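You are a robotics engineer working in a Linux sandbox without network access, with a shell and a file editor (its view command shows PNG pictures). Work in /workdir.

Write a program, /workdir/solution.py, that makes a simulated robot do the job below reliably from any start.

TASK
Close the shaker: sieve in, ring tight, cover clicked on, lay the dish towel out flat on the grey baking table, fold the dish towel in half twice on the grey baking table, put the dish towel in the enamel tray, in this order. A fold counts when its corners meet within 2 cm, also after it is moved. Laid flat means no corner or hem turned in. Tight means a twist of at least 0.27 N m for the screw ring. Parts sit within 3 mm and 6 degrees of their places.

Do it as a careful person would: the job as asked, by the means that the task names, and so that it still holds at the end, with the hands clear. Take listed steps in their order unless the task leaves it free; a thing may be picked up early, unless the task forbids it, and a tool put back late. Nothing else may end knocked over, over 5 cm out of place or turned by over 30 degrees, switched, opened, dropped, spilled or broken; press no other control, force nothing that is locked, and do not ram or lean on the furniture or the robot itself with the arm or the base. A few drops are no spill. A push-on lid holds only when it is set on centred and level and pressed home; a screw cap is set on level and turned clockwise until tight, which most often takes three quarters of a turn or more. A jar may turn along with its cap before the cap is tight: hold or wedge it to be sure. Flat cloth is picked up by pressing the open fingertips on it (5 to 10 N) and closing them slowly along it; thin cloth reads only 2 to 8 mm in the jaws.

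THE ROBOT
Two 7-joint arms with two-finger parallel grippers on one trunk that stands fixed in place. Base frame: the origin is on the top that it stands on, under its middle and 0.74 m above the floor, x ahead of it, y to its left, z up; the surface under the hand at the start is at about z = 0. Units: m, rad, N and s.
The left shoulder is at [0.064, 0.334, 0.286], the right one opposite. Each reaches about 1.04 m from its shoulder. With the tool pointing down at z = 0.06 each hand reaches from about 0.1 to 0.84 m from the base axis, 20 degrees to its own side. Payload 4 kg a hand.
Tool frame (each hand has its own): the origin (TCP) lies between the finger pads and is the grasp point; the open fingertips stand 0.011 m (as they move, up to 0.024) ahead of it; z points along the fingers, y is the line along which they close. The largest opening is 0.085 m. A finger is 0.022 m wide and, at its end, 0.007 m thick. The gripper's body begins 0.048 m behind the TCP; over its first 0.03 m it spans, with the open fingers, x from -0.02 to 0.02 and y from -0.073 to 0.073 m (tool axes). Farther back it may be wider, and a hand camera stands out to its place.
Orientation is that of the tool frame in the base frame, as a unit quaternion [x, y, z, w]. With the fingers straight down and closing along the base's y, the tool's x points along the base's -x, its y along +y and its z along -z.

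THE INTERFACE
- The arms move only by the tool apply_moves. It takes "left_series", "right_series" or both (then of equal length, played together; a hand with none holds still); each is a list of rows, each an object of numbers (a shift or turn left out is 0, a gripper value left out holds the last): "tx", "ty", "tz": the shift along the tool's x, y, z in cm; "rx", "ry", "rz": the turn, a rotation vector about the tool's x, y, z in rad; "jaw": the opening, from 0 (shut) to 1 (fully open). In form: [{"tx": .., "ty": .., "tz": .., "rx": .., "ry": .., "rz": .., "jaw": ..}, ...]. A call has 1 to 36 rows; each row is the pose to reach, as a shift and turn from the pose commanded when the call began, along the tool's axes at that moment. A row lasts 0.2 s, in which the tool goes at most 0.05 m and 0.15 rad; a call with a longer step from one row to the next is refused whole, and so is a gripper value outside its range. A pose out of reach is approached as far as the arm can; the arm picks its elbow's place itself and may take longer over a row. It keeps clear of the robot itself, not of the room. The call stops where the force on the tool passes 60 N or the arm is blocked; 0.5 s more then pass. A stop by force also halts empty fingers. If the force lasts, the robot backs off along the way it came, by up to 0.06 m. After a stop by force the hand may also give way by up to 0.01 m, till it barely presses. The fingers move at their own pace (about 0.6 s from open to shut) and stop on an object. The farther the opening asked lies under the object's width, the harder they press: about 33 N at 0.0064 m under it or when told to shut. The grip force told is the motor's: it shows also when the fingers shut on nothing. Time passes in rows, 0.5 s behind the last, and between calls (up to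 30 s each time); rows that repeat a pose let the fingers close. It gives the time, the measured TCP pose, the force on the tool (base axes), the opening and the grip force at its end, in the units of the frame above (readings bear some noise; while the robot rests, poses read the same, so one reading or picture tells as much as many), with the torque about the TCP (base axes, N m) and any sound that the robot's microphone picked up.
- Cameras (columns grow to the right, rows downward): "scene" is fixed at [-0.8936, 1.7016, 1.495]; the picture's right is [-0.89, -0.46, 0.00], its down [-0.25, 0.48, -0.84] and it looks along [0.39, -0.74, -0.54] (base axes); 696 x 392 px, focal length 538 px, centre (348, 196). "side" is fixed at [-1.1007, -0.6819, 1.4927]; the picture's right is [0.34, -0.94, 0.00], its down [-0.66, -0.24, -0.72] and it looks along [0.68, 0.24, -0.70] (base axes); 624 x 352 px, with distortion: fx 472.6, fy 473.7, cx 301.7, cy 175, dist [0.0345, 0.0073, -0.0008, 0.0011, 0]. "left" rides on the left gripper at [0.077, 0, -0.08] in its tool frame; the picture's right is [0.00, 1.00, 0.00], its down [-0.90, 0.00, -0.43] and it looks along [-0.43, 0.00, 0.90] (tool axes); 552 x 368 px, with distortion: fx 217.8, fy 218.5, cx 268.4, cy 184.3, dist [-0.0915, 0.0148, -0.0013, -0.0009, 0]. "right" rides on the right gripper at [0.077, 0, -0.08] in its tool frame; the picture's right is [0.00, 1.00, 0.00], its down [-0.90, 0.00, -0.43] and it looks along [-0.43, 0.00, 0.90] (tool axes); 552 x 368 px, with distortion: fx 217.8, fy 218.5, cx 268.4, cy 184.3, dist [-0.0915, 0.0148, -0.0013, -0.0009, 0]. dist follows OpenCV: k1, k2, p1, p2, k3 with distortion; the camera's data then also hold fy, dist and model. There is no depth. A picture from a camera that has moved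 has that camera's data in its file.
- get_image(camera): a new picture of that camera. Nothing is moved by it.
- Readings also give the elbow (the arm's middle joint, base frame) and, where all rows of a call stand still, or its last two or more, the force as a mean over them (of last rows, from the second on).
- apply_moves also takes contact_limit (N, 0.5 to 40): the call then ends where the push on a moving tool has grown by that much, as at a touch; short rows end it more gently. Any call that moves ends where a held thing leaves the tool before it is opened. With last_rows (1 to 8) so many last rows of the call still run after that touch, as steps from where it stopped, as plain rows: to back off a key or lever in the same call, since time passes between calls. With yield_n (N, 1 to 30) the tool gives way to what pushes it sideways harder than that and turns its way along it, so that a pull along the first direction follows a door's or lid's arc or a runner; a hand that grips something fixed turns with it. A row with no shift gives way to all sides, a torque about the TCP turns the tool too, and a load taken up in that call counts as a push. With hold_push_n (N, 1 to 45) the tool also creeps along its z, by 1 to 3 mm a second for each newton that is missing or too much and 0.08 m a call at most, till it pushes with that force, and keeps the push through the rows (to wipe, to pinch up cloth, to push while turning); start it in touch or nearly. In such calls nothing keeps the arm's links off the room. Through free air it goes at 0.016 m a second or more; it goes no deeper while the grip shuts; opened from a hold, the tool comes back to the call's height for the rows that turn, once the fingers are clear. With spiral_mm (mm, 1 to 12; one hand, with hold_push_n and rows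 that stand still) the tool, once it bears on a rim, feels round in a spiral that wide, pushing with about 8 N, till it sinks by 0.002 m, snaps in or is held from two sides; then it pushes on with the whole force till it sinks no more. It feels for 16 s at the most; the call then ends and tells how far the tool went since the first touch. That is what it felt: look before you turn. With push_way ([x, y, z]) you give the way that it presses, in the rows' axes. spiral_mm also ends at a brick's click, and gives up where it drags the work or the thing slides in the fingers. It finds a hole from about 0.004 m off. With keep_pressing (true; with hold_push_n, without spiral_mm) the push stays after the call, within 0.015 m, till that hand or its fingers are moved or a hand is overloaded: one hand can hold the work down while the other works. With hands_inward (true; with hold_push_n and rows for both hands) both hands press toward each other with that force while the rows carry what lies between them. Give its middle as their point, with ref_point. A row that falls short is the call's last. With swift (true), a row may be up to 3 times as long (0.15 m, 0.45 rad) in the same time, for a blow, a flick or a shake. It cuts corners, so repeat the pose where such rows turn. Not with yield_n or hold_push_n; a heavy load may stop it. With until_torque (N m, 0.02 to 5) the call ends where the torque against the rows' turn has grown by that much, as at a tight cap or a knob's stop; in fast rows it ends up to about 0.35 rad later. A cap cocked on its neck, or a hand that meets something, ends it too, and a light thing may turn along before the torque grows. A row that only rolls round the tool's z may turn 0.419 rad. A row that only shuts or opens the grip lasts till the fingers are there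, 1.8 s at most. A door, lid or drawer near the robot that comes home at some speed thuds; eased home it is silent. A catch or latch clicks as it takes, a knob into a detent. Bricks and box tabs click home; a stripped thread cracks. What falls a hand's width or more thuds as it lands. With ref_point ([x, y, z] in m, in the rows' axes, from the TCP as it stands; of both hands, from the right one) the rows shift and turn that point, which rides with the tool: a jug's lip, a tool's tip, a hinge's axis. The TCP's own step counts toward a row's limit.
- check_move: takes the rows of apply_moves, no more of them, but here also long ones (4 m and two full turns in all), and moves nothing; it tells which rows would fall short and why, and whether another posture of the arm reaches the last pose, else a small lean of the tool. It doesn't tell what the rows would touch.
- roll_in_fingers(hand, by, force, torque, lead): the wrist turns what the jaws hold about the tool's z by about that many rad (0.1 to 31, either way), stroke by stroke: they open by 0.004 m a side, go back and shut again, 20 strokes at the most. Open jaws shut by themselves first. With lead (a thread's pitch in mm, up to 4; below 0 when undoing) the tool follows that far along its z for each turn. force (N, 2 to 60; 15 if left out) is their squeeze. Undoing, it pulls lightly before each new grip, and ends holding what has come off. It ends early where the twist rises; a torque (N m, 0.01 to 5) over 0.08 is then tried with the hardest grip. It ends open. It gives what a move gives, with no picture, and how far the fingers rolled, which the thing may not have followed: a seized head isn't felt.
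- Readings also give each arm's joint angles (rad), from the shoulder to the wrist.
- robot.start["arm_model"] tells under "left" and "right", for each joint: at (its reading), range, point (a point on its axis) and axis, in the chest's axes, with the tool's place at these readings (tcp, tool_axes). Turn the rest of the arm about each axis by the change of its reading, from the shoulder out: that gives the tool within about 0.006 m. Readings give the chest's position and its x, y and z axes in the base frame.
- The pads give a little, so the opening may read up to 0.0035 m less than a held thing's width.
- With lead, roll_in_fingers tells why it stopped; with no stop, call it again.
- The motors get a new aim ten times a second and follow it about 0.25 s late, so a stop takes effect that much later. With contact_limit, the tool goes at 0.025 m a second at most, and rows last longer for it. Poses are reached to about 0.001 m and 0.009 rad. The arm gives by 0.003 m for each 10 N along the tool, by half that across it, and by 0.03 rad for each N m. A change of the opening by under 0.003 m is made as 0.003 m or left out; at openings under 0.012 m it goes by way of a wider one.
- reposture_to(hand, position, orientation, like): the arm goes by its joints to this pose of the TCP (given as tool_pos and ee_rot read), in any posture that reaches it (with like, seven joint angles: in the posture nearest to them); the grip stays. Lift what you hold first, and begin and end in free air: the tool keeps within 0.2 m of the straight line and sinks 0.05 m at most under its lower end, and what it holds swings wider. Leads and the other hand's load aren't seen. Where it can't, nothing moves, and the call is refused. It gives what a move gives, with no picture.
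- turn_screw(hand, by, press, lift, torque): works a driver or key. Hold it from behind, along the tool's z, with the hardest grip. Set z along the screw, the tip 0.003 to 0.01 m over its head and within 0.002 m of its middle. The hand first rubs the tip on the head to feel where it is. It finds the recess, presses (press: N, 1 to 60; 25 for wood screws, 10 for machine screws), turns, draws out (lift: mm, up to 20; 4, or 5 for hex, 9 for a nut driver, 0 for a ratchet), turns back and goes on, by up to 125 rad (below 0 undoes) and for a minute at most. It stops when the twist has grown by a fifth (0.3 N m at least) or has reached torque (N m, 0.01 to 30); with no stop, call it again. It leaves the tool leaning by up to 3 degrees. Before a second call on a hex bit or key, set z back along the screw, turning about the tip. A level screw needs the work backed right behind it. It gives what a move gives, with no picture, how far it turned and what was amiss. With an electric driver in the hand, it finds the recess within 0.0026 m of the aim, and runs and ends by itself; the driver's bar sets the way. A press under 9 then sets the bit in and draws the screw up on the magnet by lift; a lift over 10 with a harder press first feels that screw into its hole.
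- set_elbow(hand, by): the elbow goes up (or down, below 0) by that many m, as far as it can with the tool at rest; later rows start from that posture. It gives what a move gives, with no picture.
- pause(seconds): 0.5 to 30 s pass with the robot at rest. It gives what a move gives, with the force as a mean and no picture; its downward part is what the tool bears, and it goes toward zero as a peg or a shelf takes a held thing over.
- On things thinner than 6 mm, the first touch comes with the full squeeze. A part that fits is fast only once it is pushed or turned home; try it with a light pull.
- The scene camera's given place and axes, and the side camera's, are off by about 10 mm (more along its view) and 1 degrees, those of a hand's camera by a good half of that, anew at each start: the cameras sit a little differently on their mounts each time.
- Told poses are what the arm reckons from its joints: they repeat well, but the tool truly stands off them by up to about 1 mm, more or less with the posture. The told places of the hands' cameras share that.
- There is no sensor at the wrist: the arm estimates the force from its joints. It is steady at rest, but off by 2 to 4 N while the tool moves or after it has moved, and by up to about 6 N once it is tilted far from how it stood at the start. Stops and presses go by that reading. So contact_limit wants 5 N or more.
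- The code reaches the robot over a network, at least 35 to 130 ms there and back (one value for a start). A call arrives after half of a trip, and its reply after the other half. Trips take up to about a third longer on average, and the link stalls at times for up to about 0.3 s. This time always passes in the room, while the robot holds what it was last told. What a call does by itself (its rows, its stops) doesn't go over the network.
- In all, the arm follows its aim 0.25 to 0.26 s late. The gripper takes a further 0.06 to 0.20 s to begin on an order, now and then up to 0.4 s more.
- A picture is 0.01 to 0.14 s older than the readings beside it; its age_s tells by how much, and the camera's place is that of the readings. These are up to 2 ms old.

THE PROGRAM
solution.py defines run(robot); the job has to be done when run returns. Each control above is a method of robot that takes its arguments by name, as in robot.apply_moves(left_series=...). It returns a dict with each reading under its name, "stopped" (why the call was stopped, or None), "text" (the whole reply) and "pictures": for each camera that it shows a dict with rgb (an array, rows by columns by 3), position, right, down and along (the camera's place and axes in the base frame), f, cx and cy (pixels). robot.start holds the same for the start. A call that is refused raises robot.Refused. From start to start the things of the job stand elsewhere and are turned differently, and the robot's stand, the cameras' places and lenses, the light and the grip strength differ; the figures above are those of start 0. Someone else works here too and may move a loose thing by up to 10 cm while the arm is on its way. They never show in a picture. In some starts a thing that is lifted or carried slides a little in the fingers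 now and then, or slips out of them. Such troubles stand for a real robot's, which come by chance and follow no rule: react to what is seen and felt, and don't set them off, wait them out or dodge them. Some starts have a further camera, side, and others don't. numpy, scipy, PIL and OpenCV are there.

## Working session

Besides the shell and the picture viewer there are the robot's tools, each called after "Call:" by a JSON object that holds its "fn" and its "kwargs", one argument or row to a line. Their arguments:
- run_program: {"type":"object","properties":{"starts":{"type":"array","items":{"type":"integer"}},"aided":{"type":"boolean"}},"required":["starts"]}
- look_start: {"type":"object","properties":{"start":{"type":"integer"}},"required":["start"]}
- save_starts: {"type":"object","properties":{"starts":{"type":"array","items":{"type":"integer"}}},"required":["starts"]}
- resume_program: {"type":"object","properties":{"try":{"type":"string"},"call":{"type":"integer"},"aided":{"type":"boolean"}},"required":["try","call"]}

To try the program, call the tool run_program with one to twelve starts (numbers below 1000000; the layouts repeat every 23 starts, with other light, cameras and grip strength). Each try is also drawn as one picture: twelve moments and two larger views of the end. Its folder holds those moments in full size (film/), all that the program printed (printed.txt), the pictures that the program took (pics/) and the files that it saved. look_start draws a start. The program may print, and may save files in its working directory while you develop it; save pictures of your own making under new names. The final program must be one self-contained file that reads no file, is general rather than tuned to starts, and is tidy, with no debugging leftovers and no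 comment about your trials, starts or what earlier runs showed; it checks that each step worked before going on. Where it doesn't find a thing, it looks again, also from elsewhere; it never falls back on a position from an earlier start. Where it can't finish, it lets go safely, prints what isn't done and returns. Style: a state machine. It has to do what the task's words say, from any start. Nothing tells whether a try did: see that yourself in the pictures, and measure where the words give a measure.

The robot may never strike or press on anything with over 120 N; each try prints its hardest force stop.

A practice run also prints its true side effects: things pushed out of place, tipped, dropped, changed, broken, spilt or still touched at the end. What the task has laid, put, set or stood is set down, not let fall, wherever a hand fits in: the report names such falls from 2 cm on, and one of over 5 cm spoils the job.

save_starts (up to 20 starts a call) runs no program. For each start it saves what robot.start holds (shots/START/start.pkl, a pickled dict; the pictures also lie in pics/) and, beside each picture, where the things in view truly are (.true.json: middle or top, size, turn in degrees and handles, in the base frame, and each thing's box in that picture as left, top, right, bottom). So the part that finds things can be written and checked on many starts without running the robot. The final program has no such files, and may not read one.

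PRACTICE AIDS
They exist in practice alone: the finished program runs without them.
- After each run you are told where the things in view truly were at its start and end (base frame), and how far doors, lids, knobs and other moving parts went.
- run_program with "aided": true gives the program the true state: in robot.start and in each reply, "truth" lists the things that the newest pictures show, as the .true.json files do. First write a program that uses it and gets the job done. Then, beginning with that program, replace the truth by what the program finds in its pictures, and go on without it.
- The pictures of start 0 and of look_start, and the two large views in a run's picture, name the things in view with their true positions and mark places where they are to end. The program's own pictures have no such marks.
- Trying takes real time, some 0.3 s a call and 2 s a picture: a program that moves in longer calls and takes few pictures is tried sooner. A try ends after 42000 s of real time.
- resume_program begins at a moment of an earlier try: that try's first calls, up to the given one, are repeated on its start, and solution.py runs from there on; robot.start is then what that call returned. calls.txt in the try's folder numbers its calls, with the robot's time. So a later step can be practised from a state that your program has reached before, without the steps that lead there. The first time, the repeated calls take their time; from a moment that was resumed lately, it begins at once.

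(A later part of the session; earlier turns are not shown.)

View /workdir/v/side0.png

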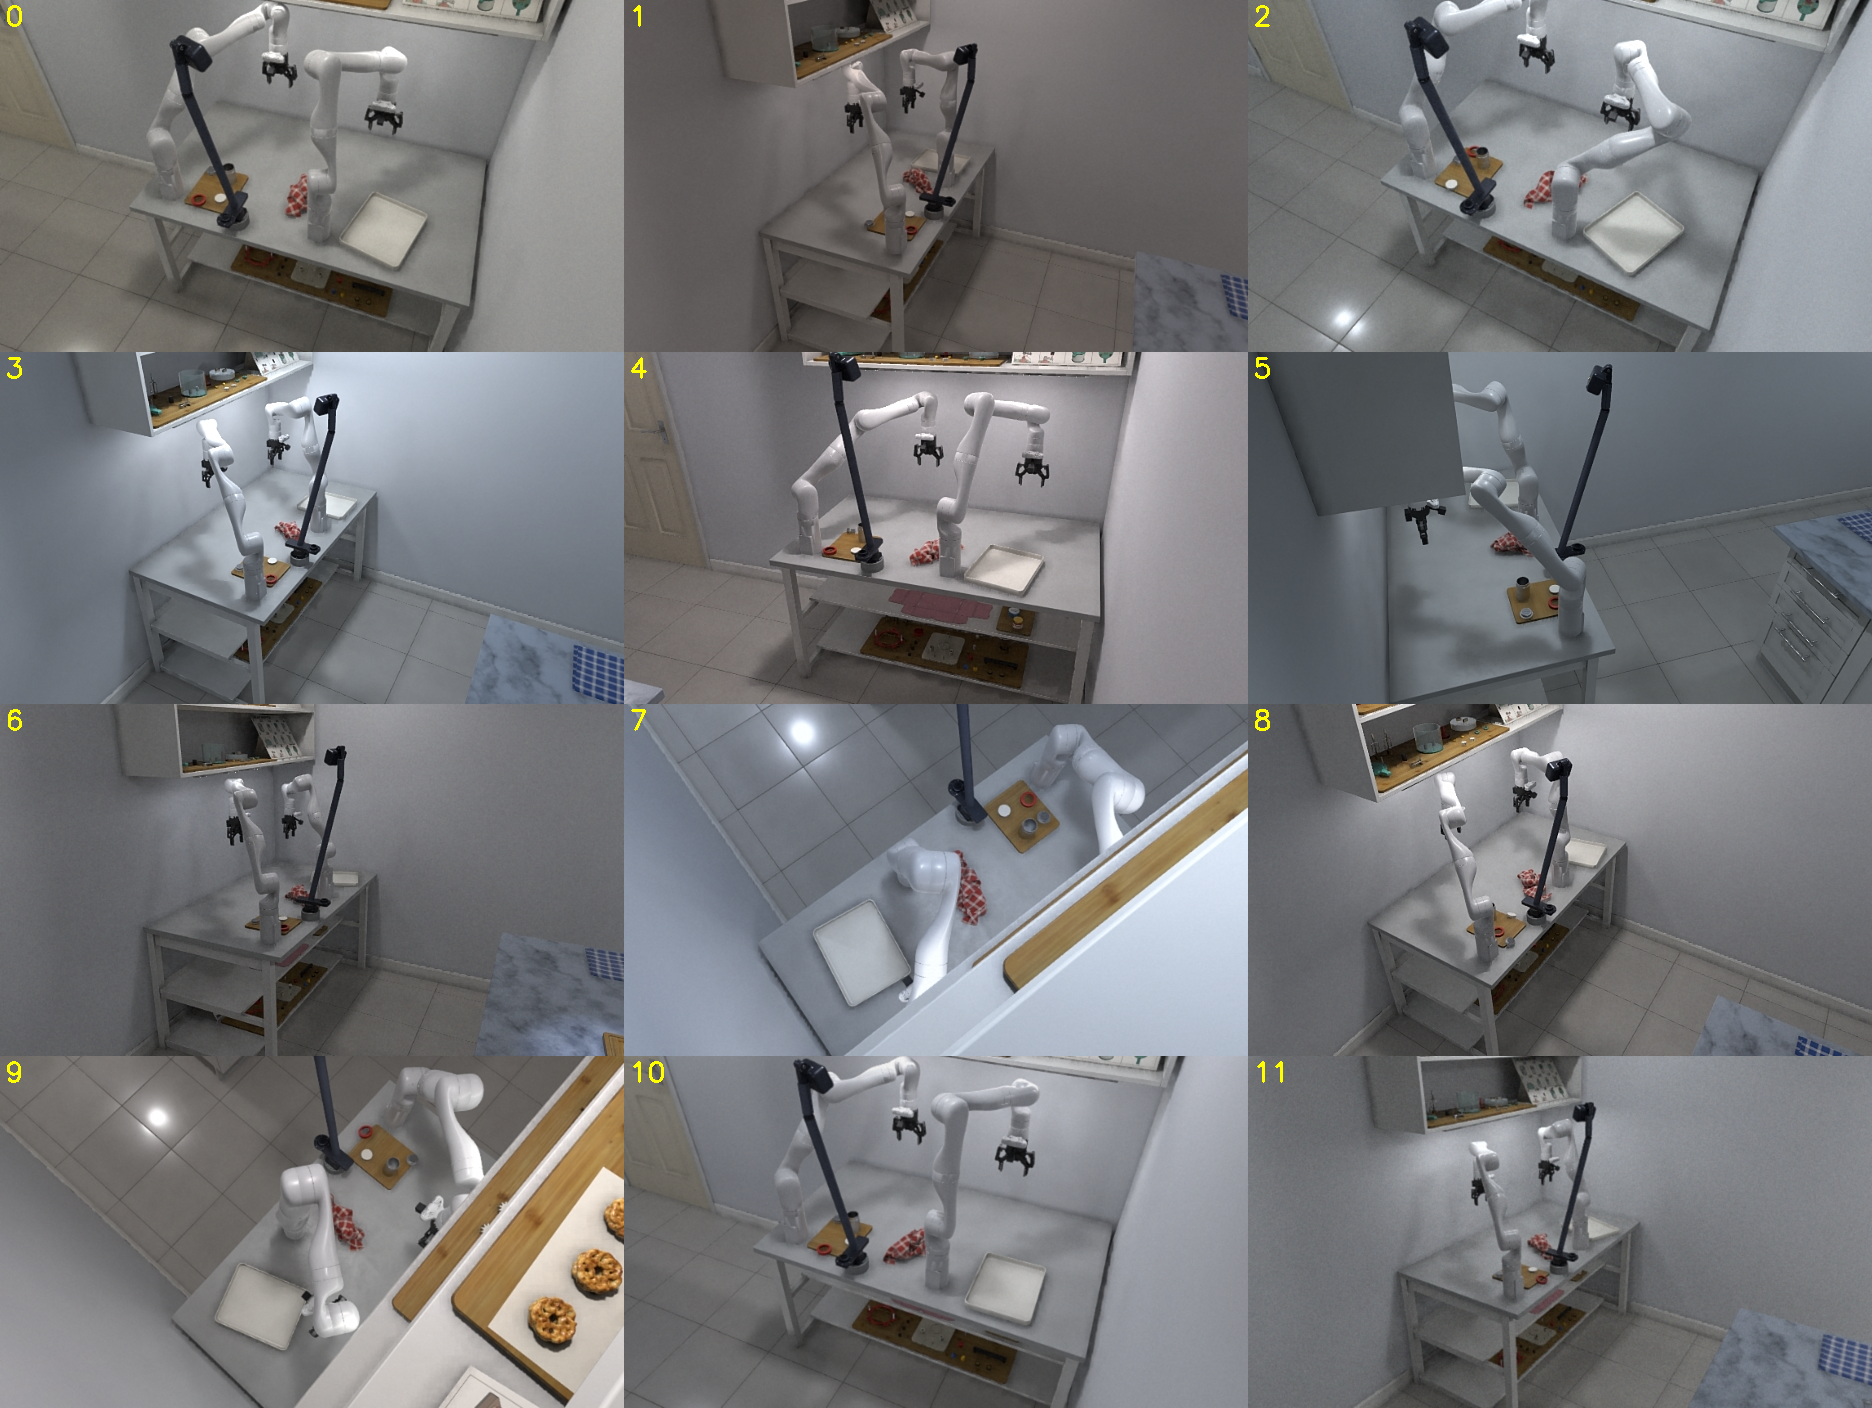

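View /workdir/v/scene1.png

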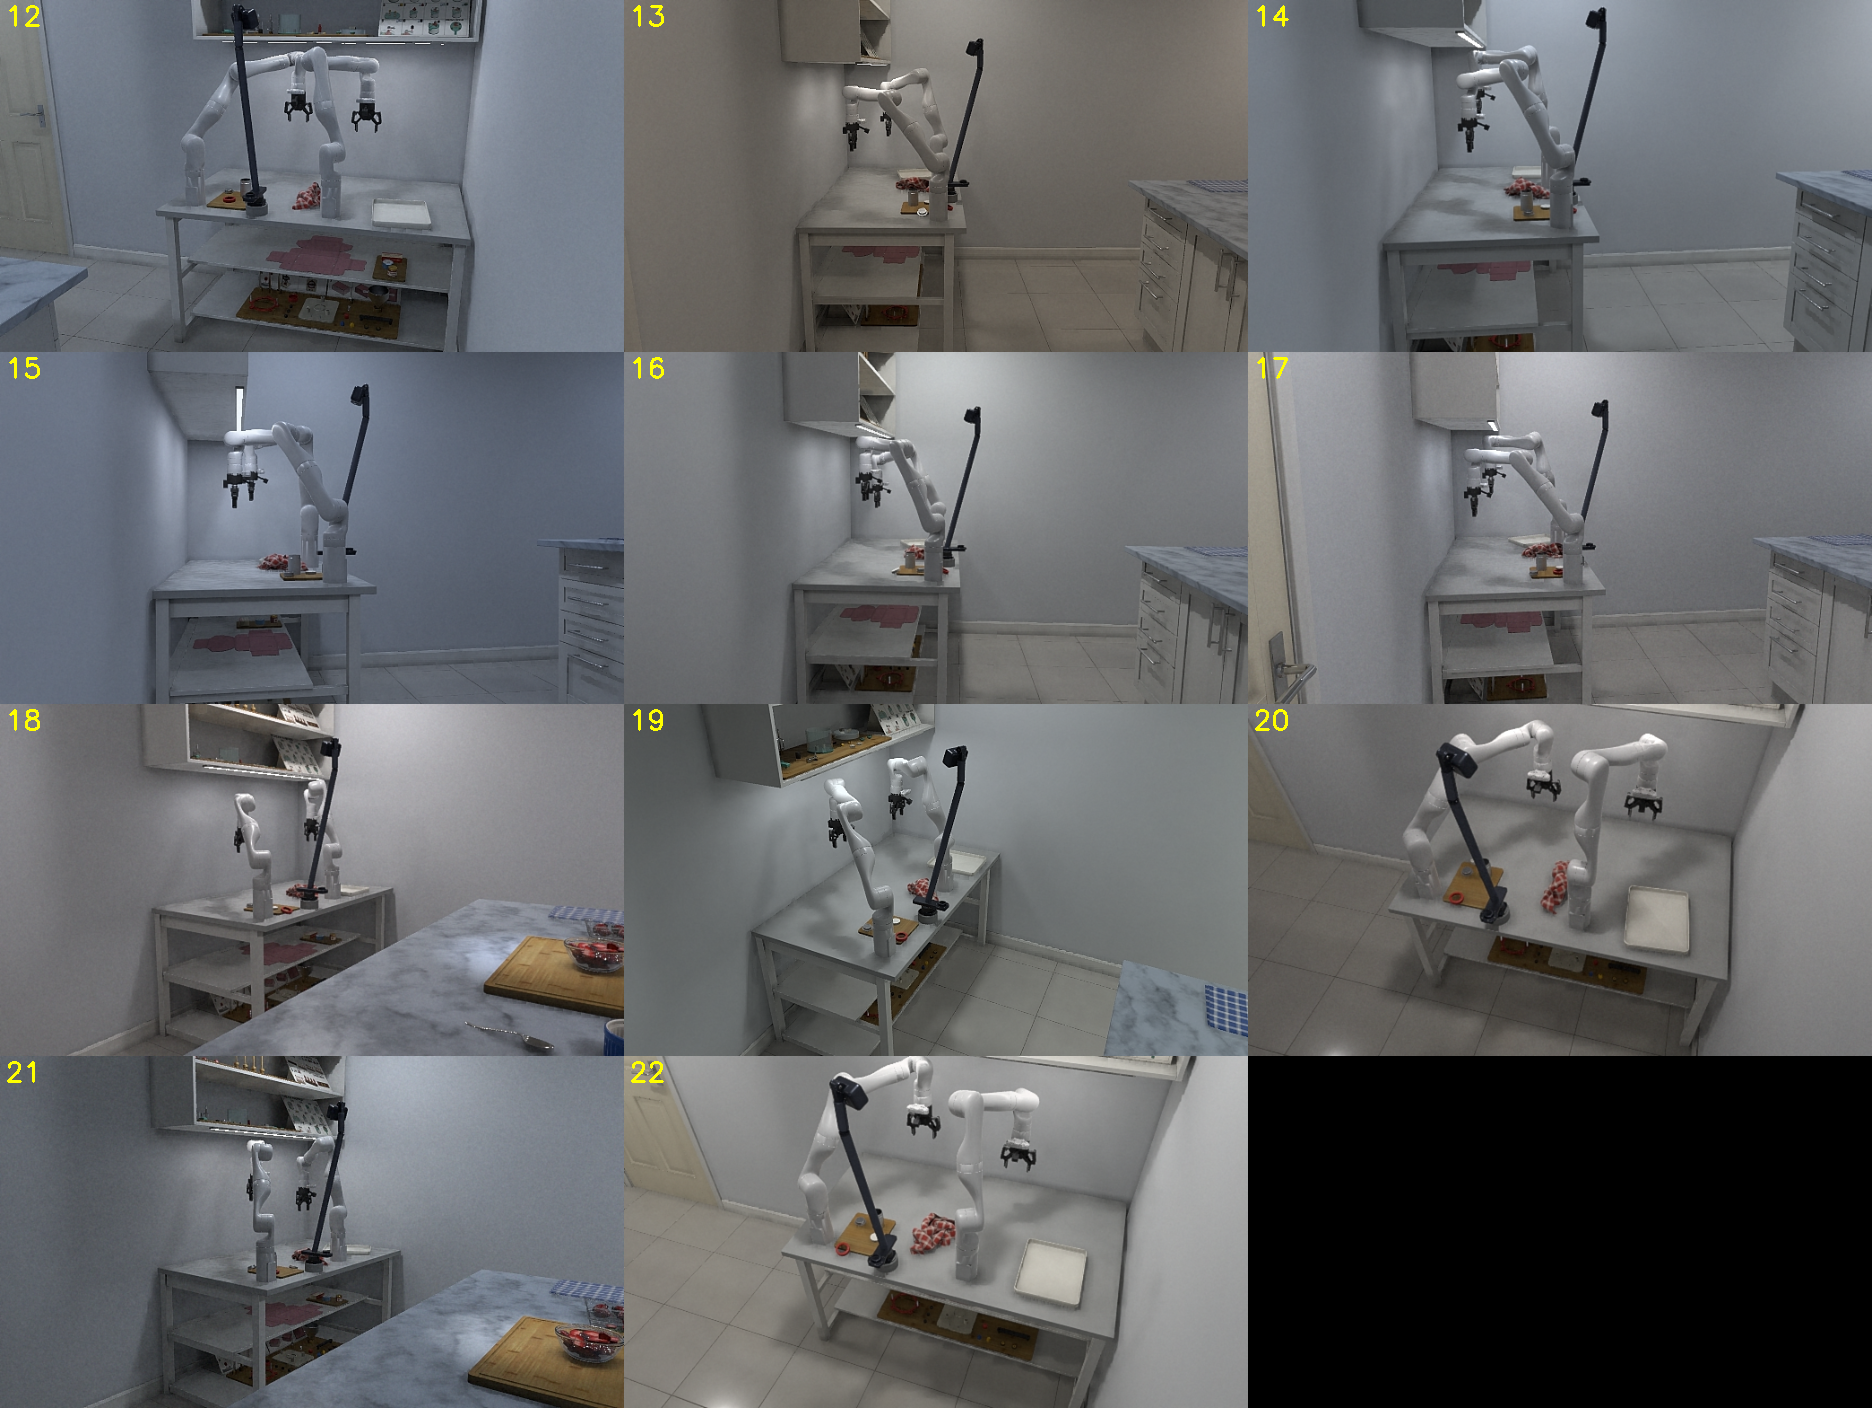

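```bash
mkdir -p /workdir/dev; cd /workdir; cat > dev/lib0.py <<'E'
import math, time, pickle, os
import numpy as np, cv2
from scipy.spatial.transform import Rotation as Rot

DOWN = np.diag([-1.0, 1.0, -1.0])
def rz(a): return Rot.from_rotvec([0,0,a]).as_matrix()
def ry(a): return Rot.from_rotvec([0,a,0]).as_matrix()
def rx(a): return Rot.from_rotvec([a,0,0]).as_matrix()
def down(yaw=0.0, pitch=0.0):
    "tool down, yaw about base z; pitch>0 tips the fingers toward the camera side"
    return rz(yaw) @ DOWN @ ry(pitch)

class Bot:
    def __init__(s, robot):
        s.r = robot; s.last = robot.start; s.n=0; s.t0=time.time()
    def pose(s, h):
        return np.array(s.last[h+'_tool_pos']), Rot.from_quat(s.last[h+'_ee_rot']).as_matrix()
    def take(s, res):
        if 'left_tool_pos' in res: s.last = res
        return res
    def rows(s, h, way, step=0.045, turn=0.14):
        p0,R0 = s.pose(h); out=[]; p,R=p0,R0
        for w in way:
            q,Q = np.array(w[0],float), w[1]
            jaw = w[2] if len(w)>2 else None
            rv = Rot.from_matrix(R.T@Q).as_rotvec()
            n = max(1,int(math.ceil(max(np.linalg.norm(q-p)/step, np.linalg.norm(rv)/turn))))
            for i in range(1,n+1):
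                out.append((p+(q-p)*i/n, R@Rot.from_rotvec(rv*i/n).as_matrix(), jaw))
            p,R=q,Q
        return out
    def fmt(s,h,poses):
        p0,R0 = s.pose(h); out=[]
        for p,R,j in poses:
            t=R0.T@(p-p0)*100; r=Rot.from_matrix(R0.T@R).as_rotvec()
            d=dict(tx=float(t[0]),ty=float(t[1]),tz=float(t[2]),rx=float(r[0]),ry=float(r[1]),rz=float(r[2]))
            if j is not None: d['jaw']=float(j)
            out.append(d)
        return out
    def go(s, step=0.045, turn=0.14, opts={}, **ways):
        P={h:s.rows(h,w,step,turn) for h,w in ways.items()}
        n=max(len(v) for v in P.values())
        for h in P: P[h]+= [P[h][-1]]*(n-len(P[h]))
        for k in range(0,n,20):
            t=time.time()
            res=s.take(s.r.apply_moves(**{h+'_series':s.fmt(h,P[h][k:k+20]) for h in P},**opts))
            print('move',list(P),'t=%.1f'%res['time'],'real %.1f'%(time.time()-t),'stopped',res['stopped'],list(res.get('pictures',{})), [ (np.round(s.pose(h)[0],4).tolist(), res[h+'_force'], res[h+'_gripper_width']) for h in P])
            if res['stopped']: break
        return res
    def pic(s, cam, name):
        t=time.time()
        res=s.r.get_image(camera=cam)
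        p=res['pictures'][cam]
        d={k:p[k] for k in p}
        d['last']={k:v for k,v in s.last.items() if k not in('pictures',)}
        d['truth']=res.get('truth')
        pickle.dump(d,open(name+'.pkl','wb'))
        cv2.imwrite(name+'.png',p['rgb'][:,:,::-1])
        print('pic',name,'real %.1f'%(time.time()-t))
        return res
E
cat dev/lib0.py > solution.py; cat >> solution.py <<'E'
def run(robot):
    print(os.getcwd(), os.listdir('.'), os.cpu_count())
    print([a for a in dir(robot) if not a.startswith('_')])
    b=Bot(robot)
    res=b.go(left=[([0.45,0.3,0.35],down(0))])
    print(res['text']); print({k:type(v) for k,v in res.items()})
    res=b.go(right=[([0.33,-0.2,0.3],down(0,0.0))])
    res=b.pic('right','a0'); print(res['text']); print({k:type(v) for k,v in res.items()})
    res=b.go(right=[([0.28,-0.2,0.22],down(0,0.44))])
    b.pic('right','a1')
    res=b.go(right=[([0.3,0.0,0.25],down(1.0,0.44)),([0.15,0.15,0.22],down(1.57,0.44))])
    print(res['text'])
    b.pic('right','a2')
    res=b.go(right=[([0.195,0.16,0.14],down(1.57,0.44))])
    b.pic('right','a3')
    res=b.go(right=[([0.195,0.125,0.13],down(1.57,0.0))])
    b.pic('right','a4')
    res=b.go(right=[([0.218,0.227,0.13],down(1.57,0.0))])
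    b.pic('right','a5')
    res=b.go(right=[([0.08,0.15,0.13],down(1.57,0.0)),([0.08,0.15,0.08],down(1.57,0.0))])
    b.pic('right','a6')
    print(res['text'])
    b.pic('side','a7')
E
```

```text
(no output)
```

Call:
{"fn": "run_program", "kwargs": {
  "starts": [0],
  "aided": true
}}

```text
start 0: the program ran to its end; ended at 18 s after 16 calls; force stops 0; side effects: none; picture: runs/003_start0/film.png
truly, at the start (base frame, m): sieve top middle [0.218, 0.227, 0.022], turned -108.0 degrees; screw ring middle [0.04, 0.197, 0.02], turned 28.0 degrees; dust cover middle [0.08, 0.115, 0.019], turned -90.0 degrees; dish towel middle [0.241, -0.214, 0.027], its own corners [[0.339, -0.291, 0.001], [0.203, -0.223, 0.001], [0.115, -0.237, 0.003], [0.339, -0.244, 0.043]], 16% lying open; grey baking table top [0.33, -0.23, 0.0], turned 90.0 degrees; towel tray top [0.156, -0.574, 0.004], turned -103.0 degrees; enamel tray middle [0.156, -0.574, 0.014], turned -103.0 degrees
truly, at the end (base frame, m): sieve top middle [0.218, 0.227, 0.022], turned -108.0 degrees; screw ring middle [0.04, 0.197, 0.02], turned 28.0 degrees; dust cover middle [0.08, 0.115, 0.019], turned -90.0 degrees; dish towel middle [0.241, -0.214, 0.027], its own corners [[0.339, -0.291, 0.001], [0.203, -0.223, 0.001], [0.115, -0.237, 0.003], [0.339, -0.244, 0.043]], 16% lying open; grey baking table top [0.33, -0.23, 0.0], turned 90.0 degrees; towel tray top [0.156, -0.574, 0.004], turned -103.0 degrees; small drying board middle [0.135, 0.16, 0.006], turned -90.0 degrees; shaker can middle [0.195, 0.125, 0.055], turned -90.0 degrees
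<class 'list'>, 'pictures': <class 'dict'>}
move ['right'] t=8.5 real 3.4 stopped None [] [([0.2796, -0.1993, 0.2201], [-0.2, -0.1, -0.2], 0.0851)]
pic a1 real 0.7
move ['right'] t=11.7 real 6.4 stopped None [] [([0.1702, 0.1286, 0.2237], [0.3, -0.1, 0.6], 0.0851)]
time: 11.7
left_tool_pos: [0.4497, 0.2998, 0.3504]
left_ee_rot: [0.0, 1.0, 0.0, 0.001]
left_force: [-1.0, 0.8, -0.2]
left_moment: [-0.14, -0.07, -0.06]
left_gripper_width: 0.0851
left_gripper_force: 0.0
left_joint angles: [0.047, 0.188, -0.033, 1.506, 0.005, 1.445, 3.06]
left_elbow: [0.1389, 0.3321, 0.699]
right_tool_pos: [0.1702, 0.1286, 0.2237]
right_ee_rot: [-0.663, 0.717, -0.148, -0.159]
right_force: [0.3, -0.1, 0.6]
right_moment: [0.14, 0.07, -0.07]
right_gripper_width: 0.0851
right_gripper_force: 0.0
right_joint angles: [1.82, 0.988, 1.185, 1.068, -0.618, 1.913, -2.477]
right_elbow: [-0.0179, 0.0157, 0.5121]
right hand out of reach, approached as far as the arm can: row 13 (row 13: the arm would meet the robot's body; short by 0.031 m and 0.087 rad)
right joints allow a turn about the tool's z of: [0.0, -6.283]
chest position: [0.0002, -0.0002, 0.2858]
chest axes: [[1.0, 0.0001, 0.0], [-0.0001, 1.0, 0.0], [0.0, 0.0, 1.0]]
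pic a2 real 1.0
move ['right'] t=13.1 real 3.0 stopped None [] [([0.1961, 0.1591, 0.1398], [-0.1, 0.2, 1.4], 0.0851)]
pic a3 real 0.7
move ['right'] t=14.9 real 3.7 stopped None [] [([0.1938, 0.1248, 0.1307], [-0.9, -0.3, 0.9], 0.0851)]
pic a4 real 0.8
move ['right'] t=16.3 real 2.9 stopped None [] [([0.2196, 0.2267, 0.1299], [-0.7, 2.2, 1.2], 0.0851)]
pic a5 real 0.8
move ['right'] t=18.1 real 4.2 stopped None [] [([0.0795, 0.1513, 0.0799], [-0.1, 0.0, 0.8], 0.0851)]
pic a6 real 0.9
time: 18.1
left_tool_pos: [0.4497, 0.2997, 0.3505]
left_ee_rot: [0.0, 1.0, 0.0, 0.001]
left_force: [-0.8, 0.7, -0.2]
left_moment: [-0.11, -0.06, -0.06]
left_gripper_width: 0.0851
left_gripper_force: 0.1
left_joint angles: [0.047, 0.188, -0.033, 1.506, 0.007, 1.445, 3.06]
left_elbow: [0.1389, 0.3321, 0.699]
right_tool_pos: [0.0795, 0.1513, 0.0799]
right_ee_rot: [-0.707, 0.708, 0.0, 0.002]
right_force: [-0.1, 0.0, 0.8]
right_moment: [0.04, -0.06, 0.1]
right_gripper_width: 0.0851
right_gripper_force: 0.1
right_joint angles: [1.944, 0.745, 0.661, 1.717, -0.571, 0.876, -2.609]
right_elbow: [-0.039, -0.0592, 0.5919]
right joints allow a turn about the tool's z of: [0.0, -6.283]
chest position: [0.0002, -0.0002, 0.2858]
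chest axes: [[1.0, 0.0, 0.0], [0.0, 1.0, 0.0], [0.0, 0.0, 1.0]]
pic a7 real 0.9
```

```bash
cd /workdir; ls runs/003_start0 runs/003_start0/*/; head -c 3500 runs/003_start0/printed.txt; cat runs/003_start0/calls.txt | cut -c1-200
```

```text
runs/003_start0:
a0.pkl
a0.png
a1.pkl
a1.png
a2.pkl
a2.png
a3.pkl
a3.png
a4.pkl
a4.png
a5.pkl
a5.png
a6.pkl
a6.png
a7.pkl
a7.png
calls.txt
film
film.png
pics
printed.txt
solution.py

runs/003_start0/film/:
00_0s.png
01_0s.png
02_6s.png
03_6s.png
04_6s.png
05_12s.png
06_12s.png
07_18s.png
08_18s.png
09_18s.png
10_18s.png
11_18s.png

runs/003_start0/pics/:
000_left.json
000_left.png
000_right.json
000_right.png
000_scene.json
000_scene.png
000_side.json
000_side.png
004_right.json
004_right.png
006_right.json
006_right.png
009_right.json
009_right.png
011_right.json
011_right.png
013_right.json
013_right.png
015_right.json
015_right.png
018_right.json
018_right.png
019_side.json
019_side.png
/workdir/runs/003_start0 ['.link', 'solution.py', 'printed.txt', 'pics'] 2
['Refused', 'start']
move ['left'] t=2.5 real 5.2 stopped None [] [([0.4493, 0.3, 0.3502], [-0.6, 0.7, 0.1], 0.0851)]
time: 2.5
left_tool_pos: [0.4493, 0.3, 0.3502]
left_ee_rot: [0.0, 1.0, -0.001, 0.001]
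left_force: [-0.6, 0.7, 0.1]
left_moment: [-0.03, 0.0, -0.07]
left_gripper_width: 0.0851
left_gripper_force: 0.1
left_joint angles: [0.044, 0.188, -0.035, 1.508, 0.005, 1.443, 3.063]
left_elbow: [0.1389, 0.3321, 0.699]
right_tool_pos: [0.4091, -0.476, 0.3026]
right_ee_rot: [-0.001, 1.0, 0.0, 0.0]
right_force: [0.1, -0.1, -0.2]
right_moment: [0.04, 0.08, 0.04]
right_gripper_width: 0.0851
right_gripper_force: 0.0
right_joint angles: [0.401, 0.251, 1.018, 1.695, -0.22, 1.318, -2.482]
right_elbow: [0.164, -0.295, 0.692]
left joints allow a turn about the tool's z of: [0.0, -6.283]
chest position: [0.0002, -0.0002, 0.2858]
chest axes: [[1.0, 0.0, 0.0], [0.0, 1.0, 0.0], [0.0, 0.0, 1.0]]
{'stopped': <class 'NoneType'>, 'text': <class 'str'>, 'time': <class 'float'>, 'left_tool_pos': <class 'list'>, 'left_ee_rot': <class 'list'>, 'left_force': <class 'list'>, 'left_moment': <class 'list'>, 'left_gripper_width': <class 'float'>, 'left_gripper_force': <class 'float'>, 'left_joint angles': <class 'list'>, 'left_elbow': <class 'list'>, 'right_tool_pos': <class 'list'>, 'right_ee_rot': <class 'list'>, 'right_force': <class 'list'>, 'right_moment': <class 'list'>, 'right_gripper_width': <class 'float'>, 'right_gripper_force': <class 'float'>, 'right_joint angles': <class 'list'>, 'right_elbow': <class 'list'>, "left joints allow a turn about the tool's z of": <class 'list'>, 'chest position': <class 'list'>, 'chest axes': <class 'list'>, 'truth': <class 'list'>, 'pictures': <class 'dict'>}
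move ['right'] t=6.3 real 8.3 stopped None [] [([0.3304, -0.2003, 0.3], [-0.9, 0.6, 0.2], 0.0851)]
pic a0 real 1.5
taken
{'stopped': <class 'NoneType'>, 'text': <class 'str'>, 'taken': <class 'str'>, 'truth': <class 'list'>, 'pictures': <class 'dict'>}
move ['right'] t=8.5 real 3.4 stopped None [] [([0.2796, -0.1993, 0.2201], [-0.2, -0.1, -0.2], 0.0851)]
pic a1 real 0.7
move ['right'] t=11.7 real 6.4 stopped None [] [([0.1702, 0.1286, 0.2237], [0.3, -0.1, 0.6], 0.0851)]
time: 11.7
left_tool_pos: [0.4497, 0.2998, 0.3504]
left_ee_rot: [0.0, 1.0, 0.0, 0.001]
left_force: [-1.0, 0.8, -0.2]
left_moment: [-0.14, -0.07, -0.06]
left_gripper_width: 0.0851
left_gripper_force: 0.0
left_joint angles: [0.047, 0.188, -0.033, 1.506, 0.005, 1.445, 3.06]
left_elbow: [0.1389, 0.3321, 0.699]
right_tool_pos: [0.1702, 0.1286, 0.2237]
right_ee_rot: [-0.663, 0.717, -0.148, -0.159]
right_force: [0.3, -0.1, 0.6]
right_moment: [0.14, 0.07, -0.07]
right_gripper_width: 0.0851
right_gripper_force: 0.0
right_joint angles: [1.82, 0.988, 1.185, 1.068, -0.618, 1.913, -2.477]
right_elbow: [-0.0179, 0.0157, 0.5121]
right hand out of reach, approached as far as the arm can: row 13 (row 13: the arm would meet the robot's body; short by 0.031 m and 0.087 rad)
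right joints allow a turn about the tool's z of: [0.0, -6.283]
chest position: [0.0002, -0.0002, 0.2858]
chest axes: [[1.0, 0.0001, 0.0], [-0.0001, 1.0, 0.0], [0.0, 0.0, 1.0]]
pic a2 real 1.0
move ['right'] t=13.1 real 3.0 stopped None [] [([0.1961, 0.1591, 0.1398], [-0.1, 0.2, 1.4], 0.0851)]
pic a3 real 0.7
move ['right'] t=14.9 real 3.7 stopped None [] [([0.1938, 0.1248, 0.1307], [-0.9, -0.3, 0.9], 0.0851)]
pic a4 real 0.8
move ['right'] t=16.3 real 2.9 stopped None [] [([1 2.5 s apply_moves
2 6.3 s apply_moves
3 6.4 s get_image
4 8.5 s apply_moves
5 8.5 s get_image
6 11.7 s apply_moves
7 11.8 s get_image
8 13.1 s apply_moves
9 13.1 s get_image
10 14.9 s apply_moves
11 15.0 s get_image
12 16.3 s apply_moves
13 16.4 s get_image
14 18.1 s apply_moves
15 18.2 s get_image
16 18.2 s get_image
```

```bash
cd /workdir; cat > dev/mont.py <<'E'
import sys,cv2,numpy as np,os
def mont(files,out,cols=2,scale=1.0,crop=None):
    ims=[]
    for f in files:
        im=cv2.imread(f) if isinstance(f,str) else f
        if crop: im=im[crop[1]:crop[3],crop[0]:crop[2]]
        im=cv2.resize(im,None,fx=scale,fy=scale,interpolation=cv2.INTER_CUBIC if scale>1 else cv2.INTER_AREA)
        if isinstance(f,str): cv2.putText(im,os.path.basename(os.path.dirname(f))[-12:]+'/'+os.path.basename(f)[:-4],(4,14),0,0.45,(0,255,255),1)
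        ims.append(im)
    H=max(i.shape[0] for i in ims);W=max(i.shape[1] for i in ims)
    rows=(len(ims)+cols-1)//cols
    o=np.zeros((H*rows,W*cols,3),np.uint8)
    for k,i in enumerate(ims):
        o[(k//cols)*H:(k//cols)*H+i.shape[0],(k%cols)*W:(k%cols)*W+i.shape[1]]=i
    cv2.imwrite(out,o)
if __name__=='__main__':
    mont(sys.argv[4:],sys.argv[1],int(sys.argv[2]),float(sys.argv[3]))
E
python3 dev/mont.py v/m.png 2 1.5 runs/003_start0/a{0,1,3,4,5,6}.png
```

```text
(no output)
```

View /workdir/v/m.png

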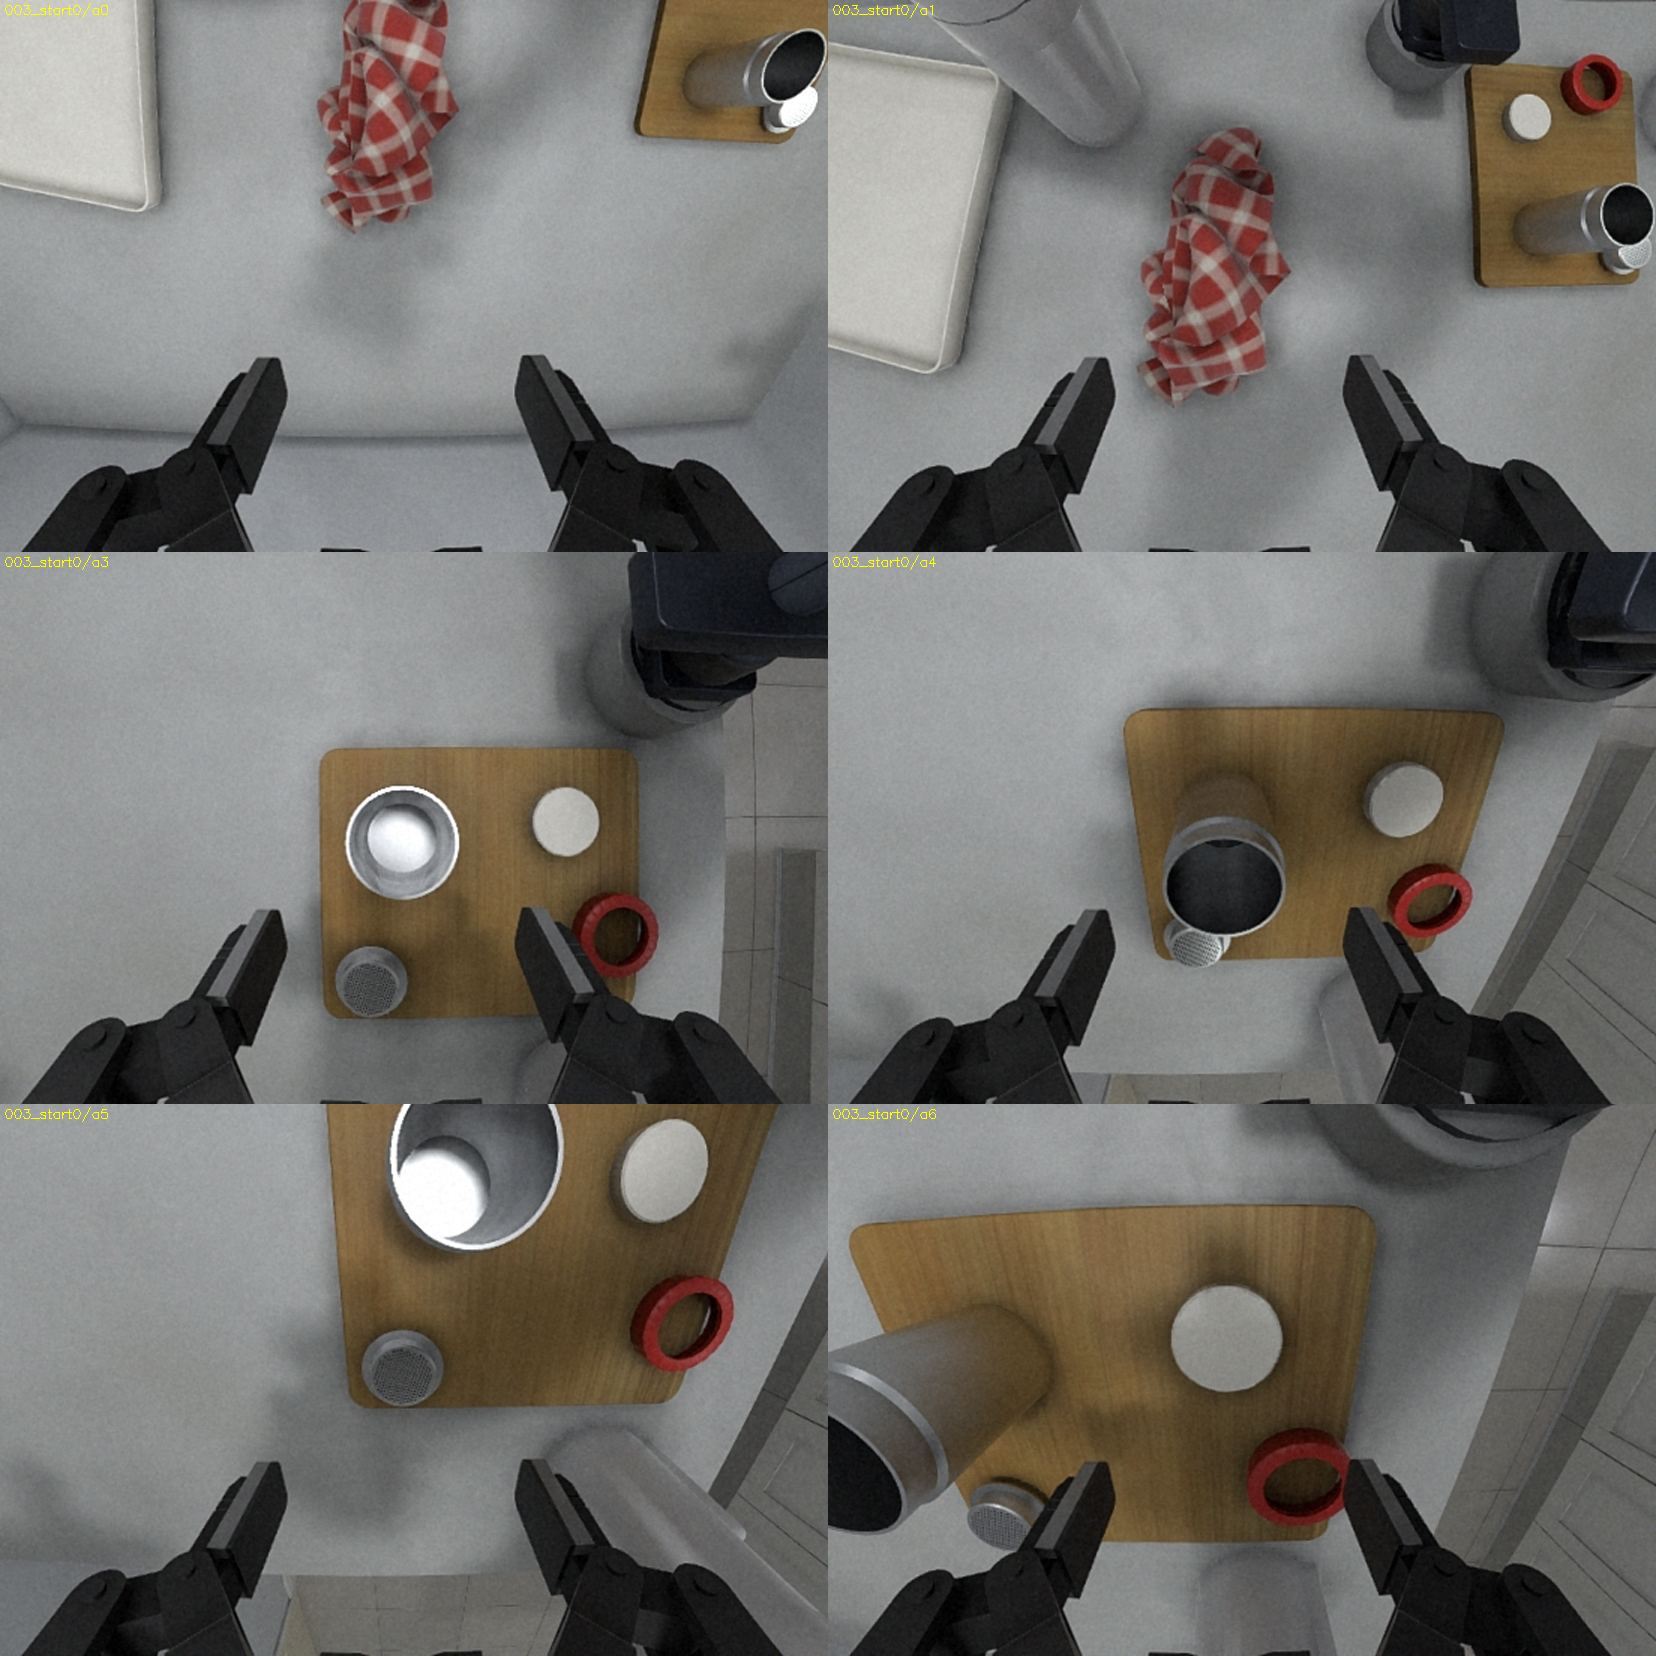

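View /workdir/runs/003_start0/film.png

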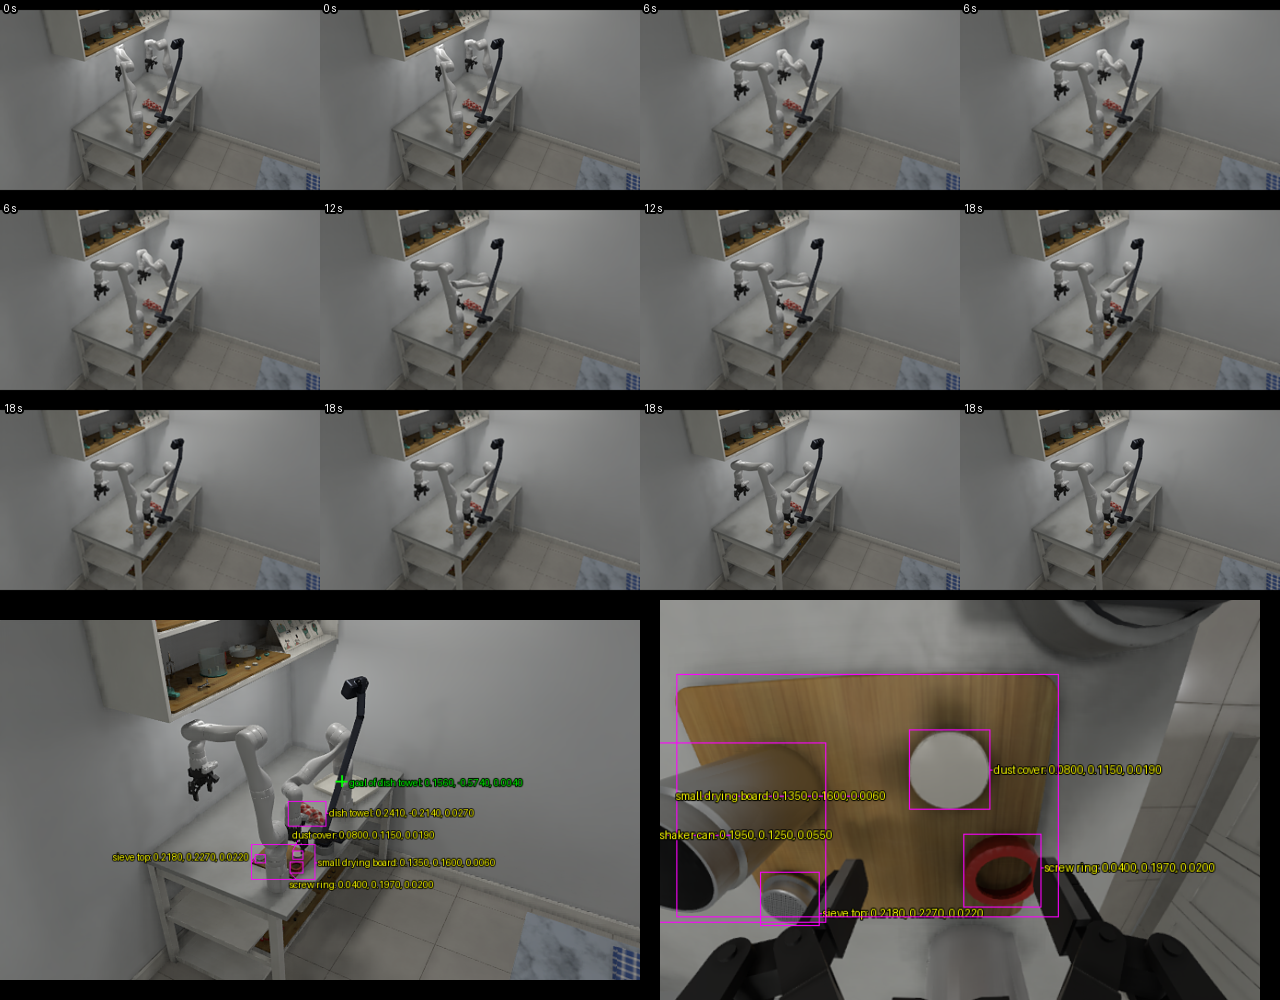

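```bash
cd /workdir; cat > dev/lib1.py <<'E'
import math, time, pickle, os
import numpy as np, cv2
from scipy.spatial.transform import Rotation as Rot
from scipy.optimize import least_squares

DOWN = np.diag([-1.0, 1.0, -1.0])
def rz(a): return Rot.from_rotvec([0,0,a]).as_matrix()
def ry(a): return Rot.from_rotvec([0,a,0]).as_matrix()
def rx(a): return Rot.from_rotvec([a,0,0]).as_matrix()
def down(yaw=0.0, pitch=0.0):
    "tool down, yaw about base z; pitch>0 tips the fingers toward the camera side"
    return rz(yaw) @ DOWN @ ry(pitch)
CAM_T=np.array([0.077,0,-0.08]); CAM_PITCH=0.4455
def cam_pose(eye, target, up):
    "tool pose whose camera sits at eye and looks at target; up = picture's up"
    a=np.array(target,float)-eye; a/=np.linalg.norm(a)
    u=np.array(up,float); u=u-a*(u@a); u/=np.linalg.norm(u)
    C=np.column_stack([u,np.cross(a,u),a])
    R=C@ry(CAM_PITCH)
    return np.array(eye)-R@CAM_T, R

class Kin:
    def __init__(s, start, h):
        m=start['arm_model'][h]; c=np.array(start['chest position'])
        s.at=np.array(m['at']); s.rng=np.array(m['range']); s.pt=np.array(m['point'])+c
        s.ax=np.array(m['axis']); s.ax/=np.linalg.norm(s.ax,axis=1)[:,None]
        s.tcp=np.array(m['tcp'])+c; s.R=Rot.from_matrix(np.array(m['tool_axes']).T).as_matrix()
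    def fk(s,q):
        R=np.eye(3); t=np.zeros(3); pts=[]
        Rs=Rot.from_rotvec(s.ax*(np.array(q)-s.at)[:,None]).as_matrix()
        for i in range(7):
            pts.append(R@s.pt[i]+t)
            t=t+R@(s.pt[i]-Rs[i]@s.pt[i]); R=R@Rs[i]
        return R@s.tcp+t, R@s.R, np.array(pts)
    def ik(s,p,R,seeds=8):
        best=None; rng=np.random.default_rng(0)
        az=math.atan2(p[1]-s.pt[0][1],p[0]-s.pt[0][0])
        for k in range(seeds):
            q0=np.array([az*s.ax[0][2],0.5,0,1.6,0,1.0,[0,2,-2][k%3]])+ (k>2)*rng.normal(size=7)*[.3,.2,.3,.3,1.5,.7,1]
            lo,hi=s.rng[:,0]+0.05,s.rng[:,1]-0.05
            q0=np.clip(q0,lo+.01,hi-.01)
            def f(q):
                a,A,_=s.fk(q)
                return np.r_[(a-p)*10,Rot.from_matrix(A.T@R).as_rotvec()*3,q*[0,0.002,0.02,0,0.004,0,0.002]]
            r=least_squares(f,q0,bounds=(lo,hi))
            if best is None or r.cost<best.cost: best=r
        return best.x,np.linalg.norm(best.fun[:6])/10

def tip_ahead(w):
    return 0.011+0.013*(1-(w/0.085)**2)

class Bot:
    def __init__(s, robot):
        s.r = robot; s.last = robot.start; s.n=0; s.t0=time.time()
        if 'arm_model' in robot.start: st=robot.start
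        else: st=pickle.load(open('/workdir/shots/0/start.pkl','rb'))
        s.kin={h:Kin(st,h) for h in('left','right')}
        s.truth=robot.start.get('truth')
    def thing(s,name):
        return next((t for t in s.truth if t['name']==name),None)
    def pose(s, h):
        return np.array(s.last[h+'_tool_pos']), Rot.from_quat(s.last[h+'_ee_rot']).as_matrix()
    def take(s, res):
        if 'left_tool_pos' in res: s.last = res
        if res.get('truth'): s.truth=res['truth']
        return res
    def rows(s, h, way, step=0.045, turn=0.14):
        p0,R0 = s.pose(h); out=[]; p,R=p0,R0
        for w in way:
            q = p if w[0] is None else np.array(w[0],float); Q = R if w[1] is None else w[1]
            jaw = w[2] if len(w)>2 else None
            rv = Rot.from_matrix(R.T@Q).as_rotvec()
            n = max(1,int(math.ceil(max(np.linalg.norm(q-p)/step, np.linalg.norm(rv)/turn))))
            if len(w)>3: n=max(n,w[3])
            for i in range(1,n+1):
                out.append((p+(q-p)*i/n, R@Rot.from_rotvec(rv*i/n).as_matrix(), jaw))
            p,R=q,Q
        return out
    def fmt(s,h,poses):
        p0,R0 = s.pose(h); out=[]
        for p,R,j in poses:
            t=R0.T@(p-p0)*100; r=Rot.from_matrix(R0.T@R).as_rotvec()
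            d=dict(tx=float(t[0]),ty=float(t[1]),tz=float(t[2]),rx=float(r[0]),ry=float(r[1]),rz=float(r[2]))
            if j is not None: d['jaw']=float(j)
            out.append(d)
        return out
    def log(s,tag,res,hs,t):
        print(tag,'t=%.1f'%res['time'],'real %.1f'%(time.time()-t),res['stopped'] or '', *[ (h[0],np.round(s.pose(h)[0],4).tolist(), res[h+'_force'], res[h+'_gripper_width'],res[h+'_gripper_force']) for h in hs])
        for l in res['text'].split('\n'):
            if not l.startswith(('time:','left_','right_','chest','left joints','right joints')): print('    |',l)
    def raw(s,**k):
        t=time.time(); res=s.take(s.r.apply_moves(**k)); s.log('raw',res,[h for h in('left','right') if h+'_series' in k],t); return res
    def go(s, step=0.04, turn=0.12, opts={}, **ways):
        P={h:s.rows(h,w,step,turn) for h,w in ways.items()}
        n=max(len(v) for v in P.values())
        for h in P:
            if len(P[h])<n and len(ways[h])==1: 
                w=tuple(ways[h][0])+(None,); P[h]=s.rows(h,[(w[0],w[1],w[2],n)],step,turn)
            P[h]+= [P[h][-1]]*(n-len(P[h]))
        for k in range(0,n,24):
            t=time.time()
            res=s.take(s.r.apply_moves(**{h+'_series':s.fmt(h,P[h][k:k+24]) for h in P},**opts))
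            s.log('move',res,P,t)
            if res['stopped']: break
        return res
    def jump(s,h,p,R):
        q,e=s.kin[h].ik(np.array(p,float),R); t=time.time()
        res=s.take(s.r.reposture_to(hand=h,position=[float(v) for v in p],orientation=Rot.from_matrix(R).as_quat().tolist(),like=q.tolist()))
        s.log('jump',res,[h],t); print('    q',np.round(q,2),round(e,4),res[h+'_joint angles'])
        return res
    def pic(s, cam, name):
        t=time.time()
        res=s.take(s.r.get_image(camera=cam))
        p=res['pictures'][cam]
        d={k:p[k] for k in p}
        d['last']={k:v for k,v in s.last.items() if k not in('pictures',)}
        d['truth']=res.get('truth')
        pickle.dump(d,open(name+'.pkl','wb'))
        cv2.imwrite(name+'.png',p['rgb'][:,:,::-1])
        tw=s.thing('dish towel') if s.truth else None
        print('pic',name,'real %.1f'%(time.time()-t), tw and {k:v for k,v in tw.items() if k not in('name','box','corners')})
        return d
    def pinch(s,h,xy,yaw,w=0.04,push=7,n=8,pitch=0.0):
        R=down(yaw,pitch)
        s.go(**{h:[([xy[0],xy[1],0.08],R,w/0.085),([xy[0],xy[1],tip_ahead(w)+0.008],R,w/0.085)]})
        s.raw(**{h+'_series':[{}]*6},hold_push_n=push)
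        s.raw(**{h+'_series':[{'jaw':w/0.085*(1-i/n)} for i in range(1,n+1)]+[{'jaw':0}]*2},hold_push_n=push)
E
cat dev/lib1.py > solution.py; cat >> solution.py <<'E'
def run(robot):
    b=Bot(robot)
    oc=np.array(b.thing('dish towel')['own_corners'])
    c=oc[0]; m=np.array(b.thing('dish towel')['centre'])
    d=(m-c)[:2]; d/=np.linalg.norm(d)
    g=c[:2]+d*0.012
    b.jump('right',[g[0],g[1],0.2],down(math.pi))
    b.jump('left',*cam_pose(np.array([0.45,-0.05,0.2]),[g[0],g[1],0],[0,0,1]))
    b.pic('right','a0'); b.pic('left','a1')
    b.pinch('right',g,math.pi)
    b.pic('right','a2'); b.pic('left','a3')
    b.go(right=[([g[0],g[1],0.06],None)])
    b.pic('right','a4'); b.pic('left','a5')
    b.go(left=[cam_pose(np.array([0.45,0.2,0.3]),[0.35,-0.2,0.25],[0,0,1])],right=[([0.35,-0.2,0.42],None)])
    b.pic('right','a6'); b.pic('left','a7'); b.pic('side','a8')
E
```

```text
(no output)
```

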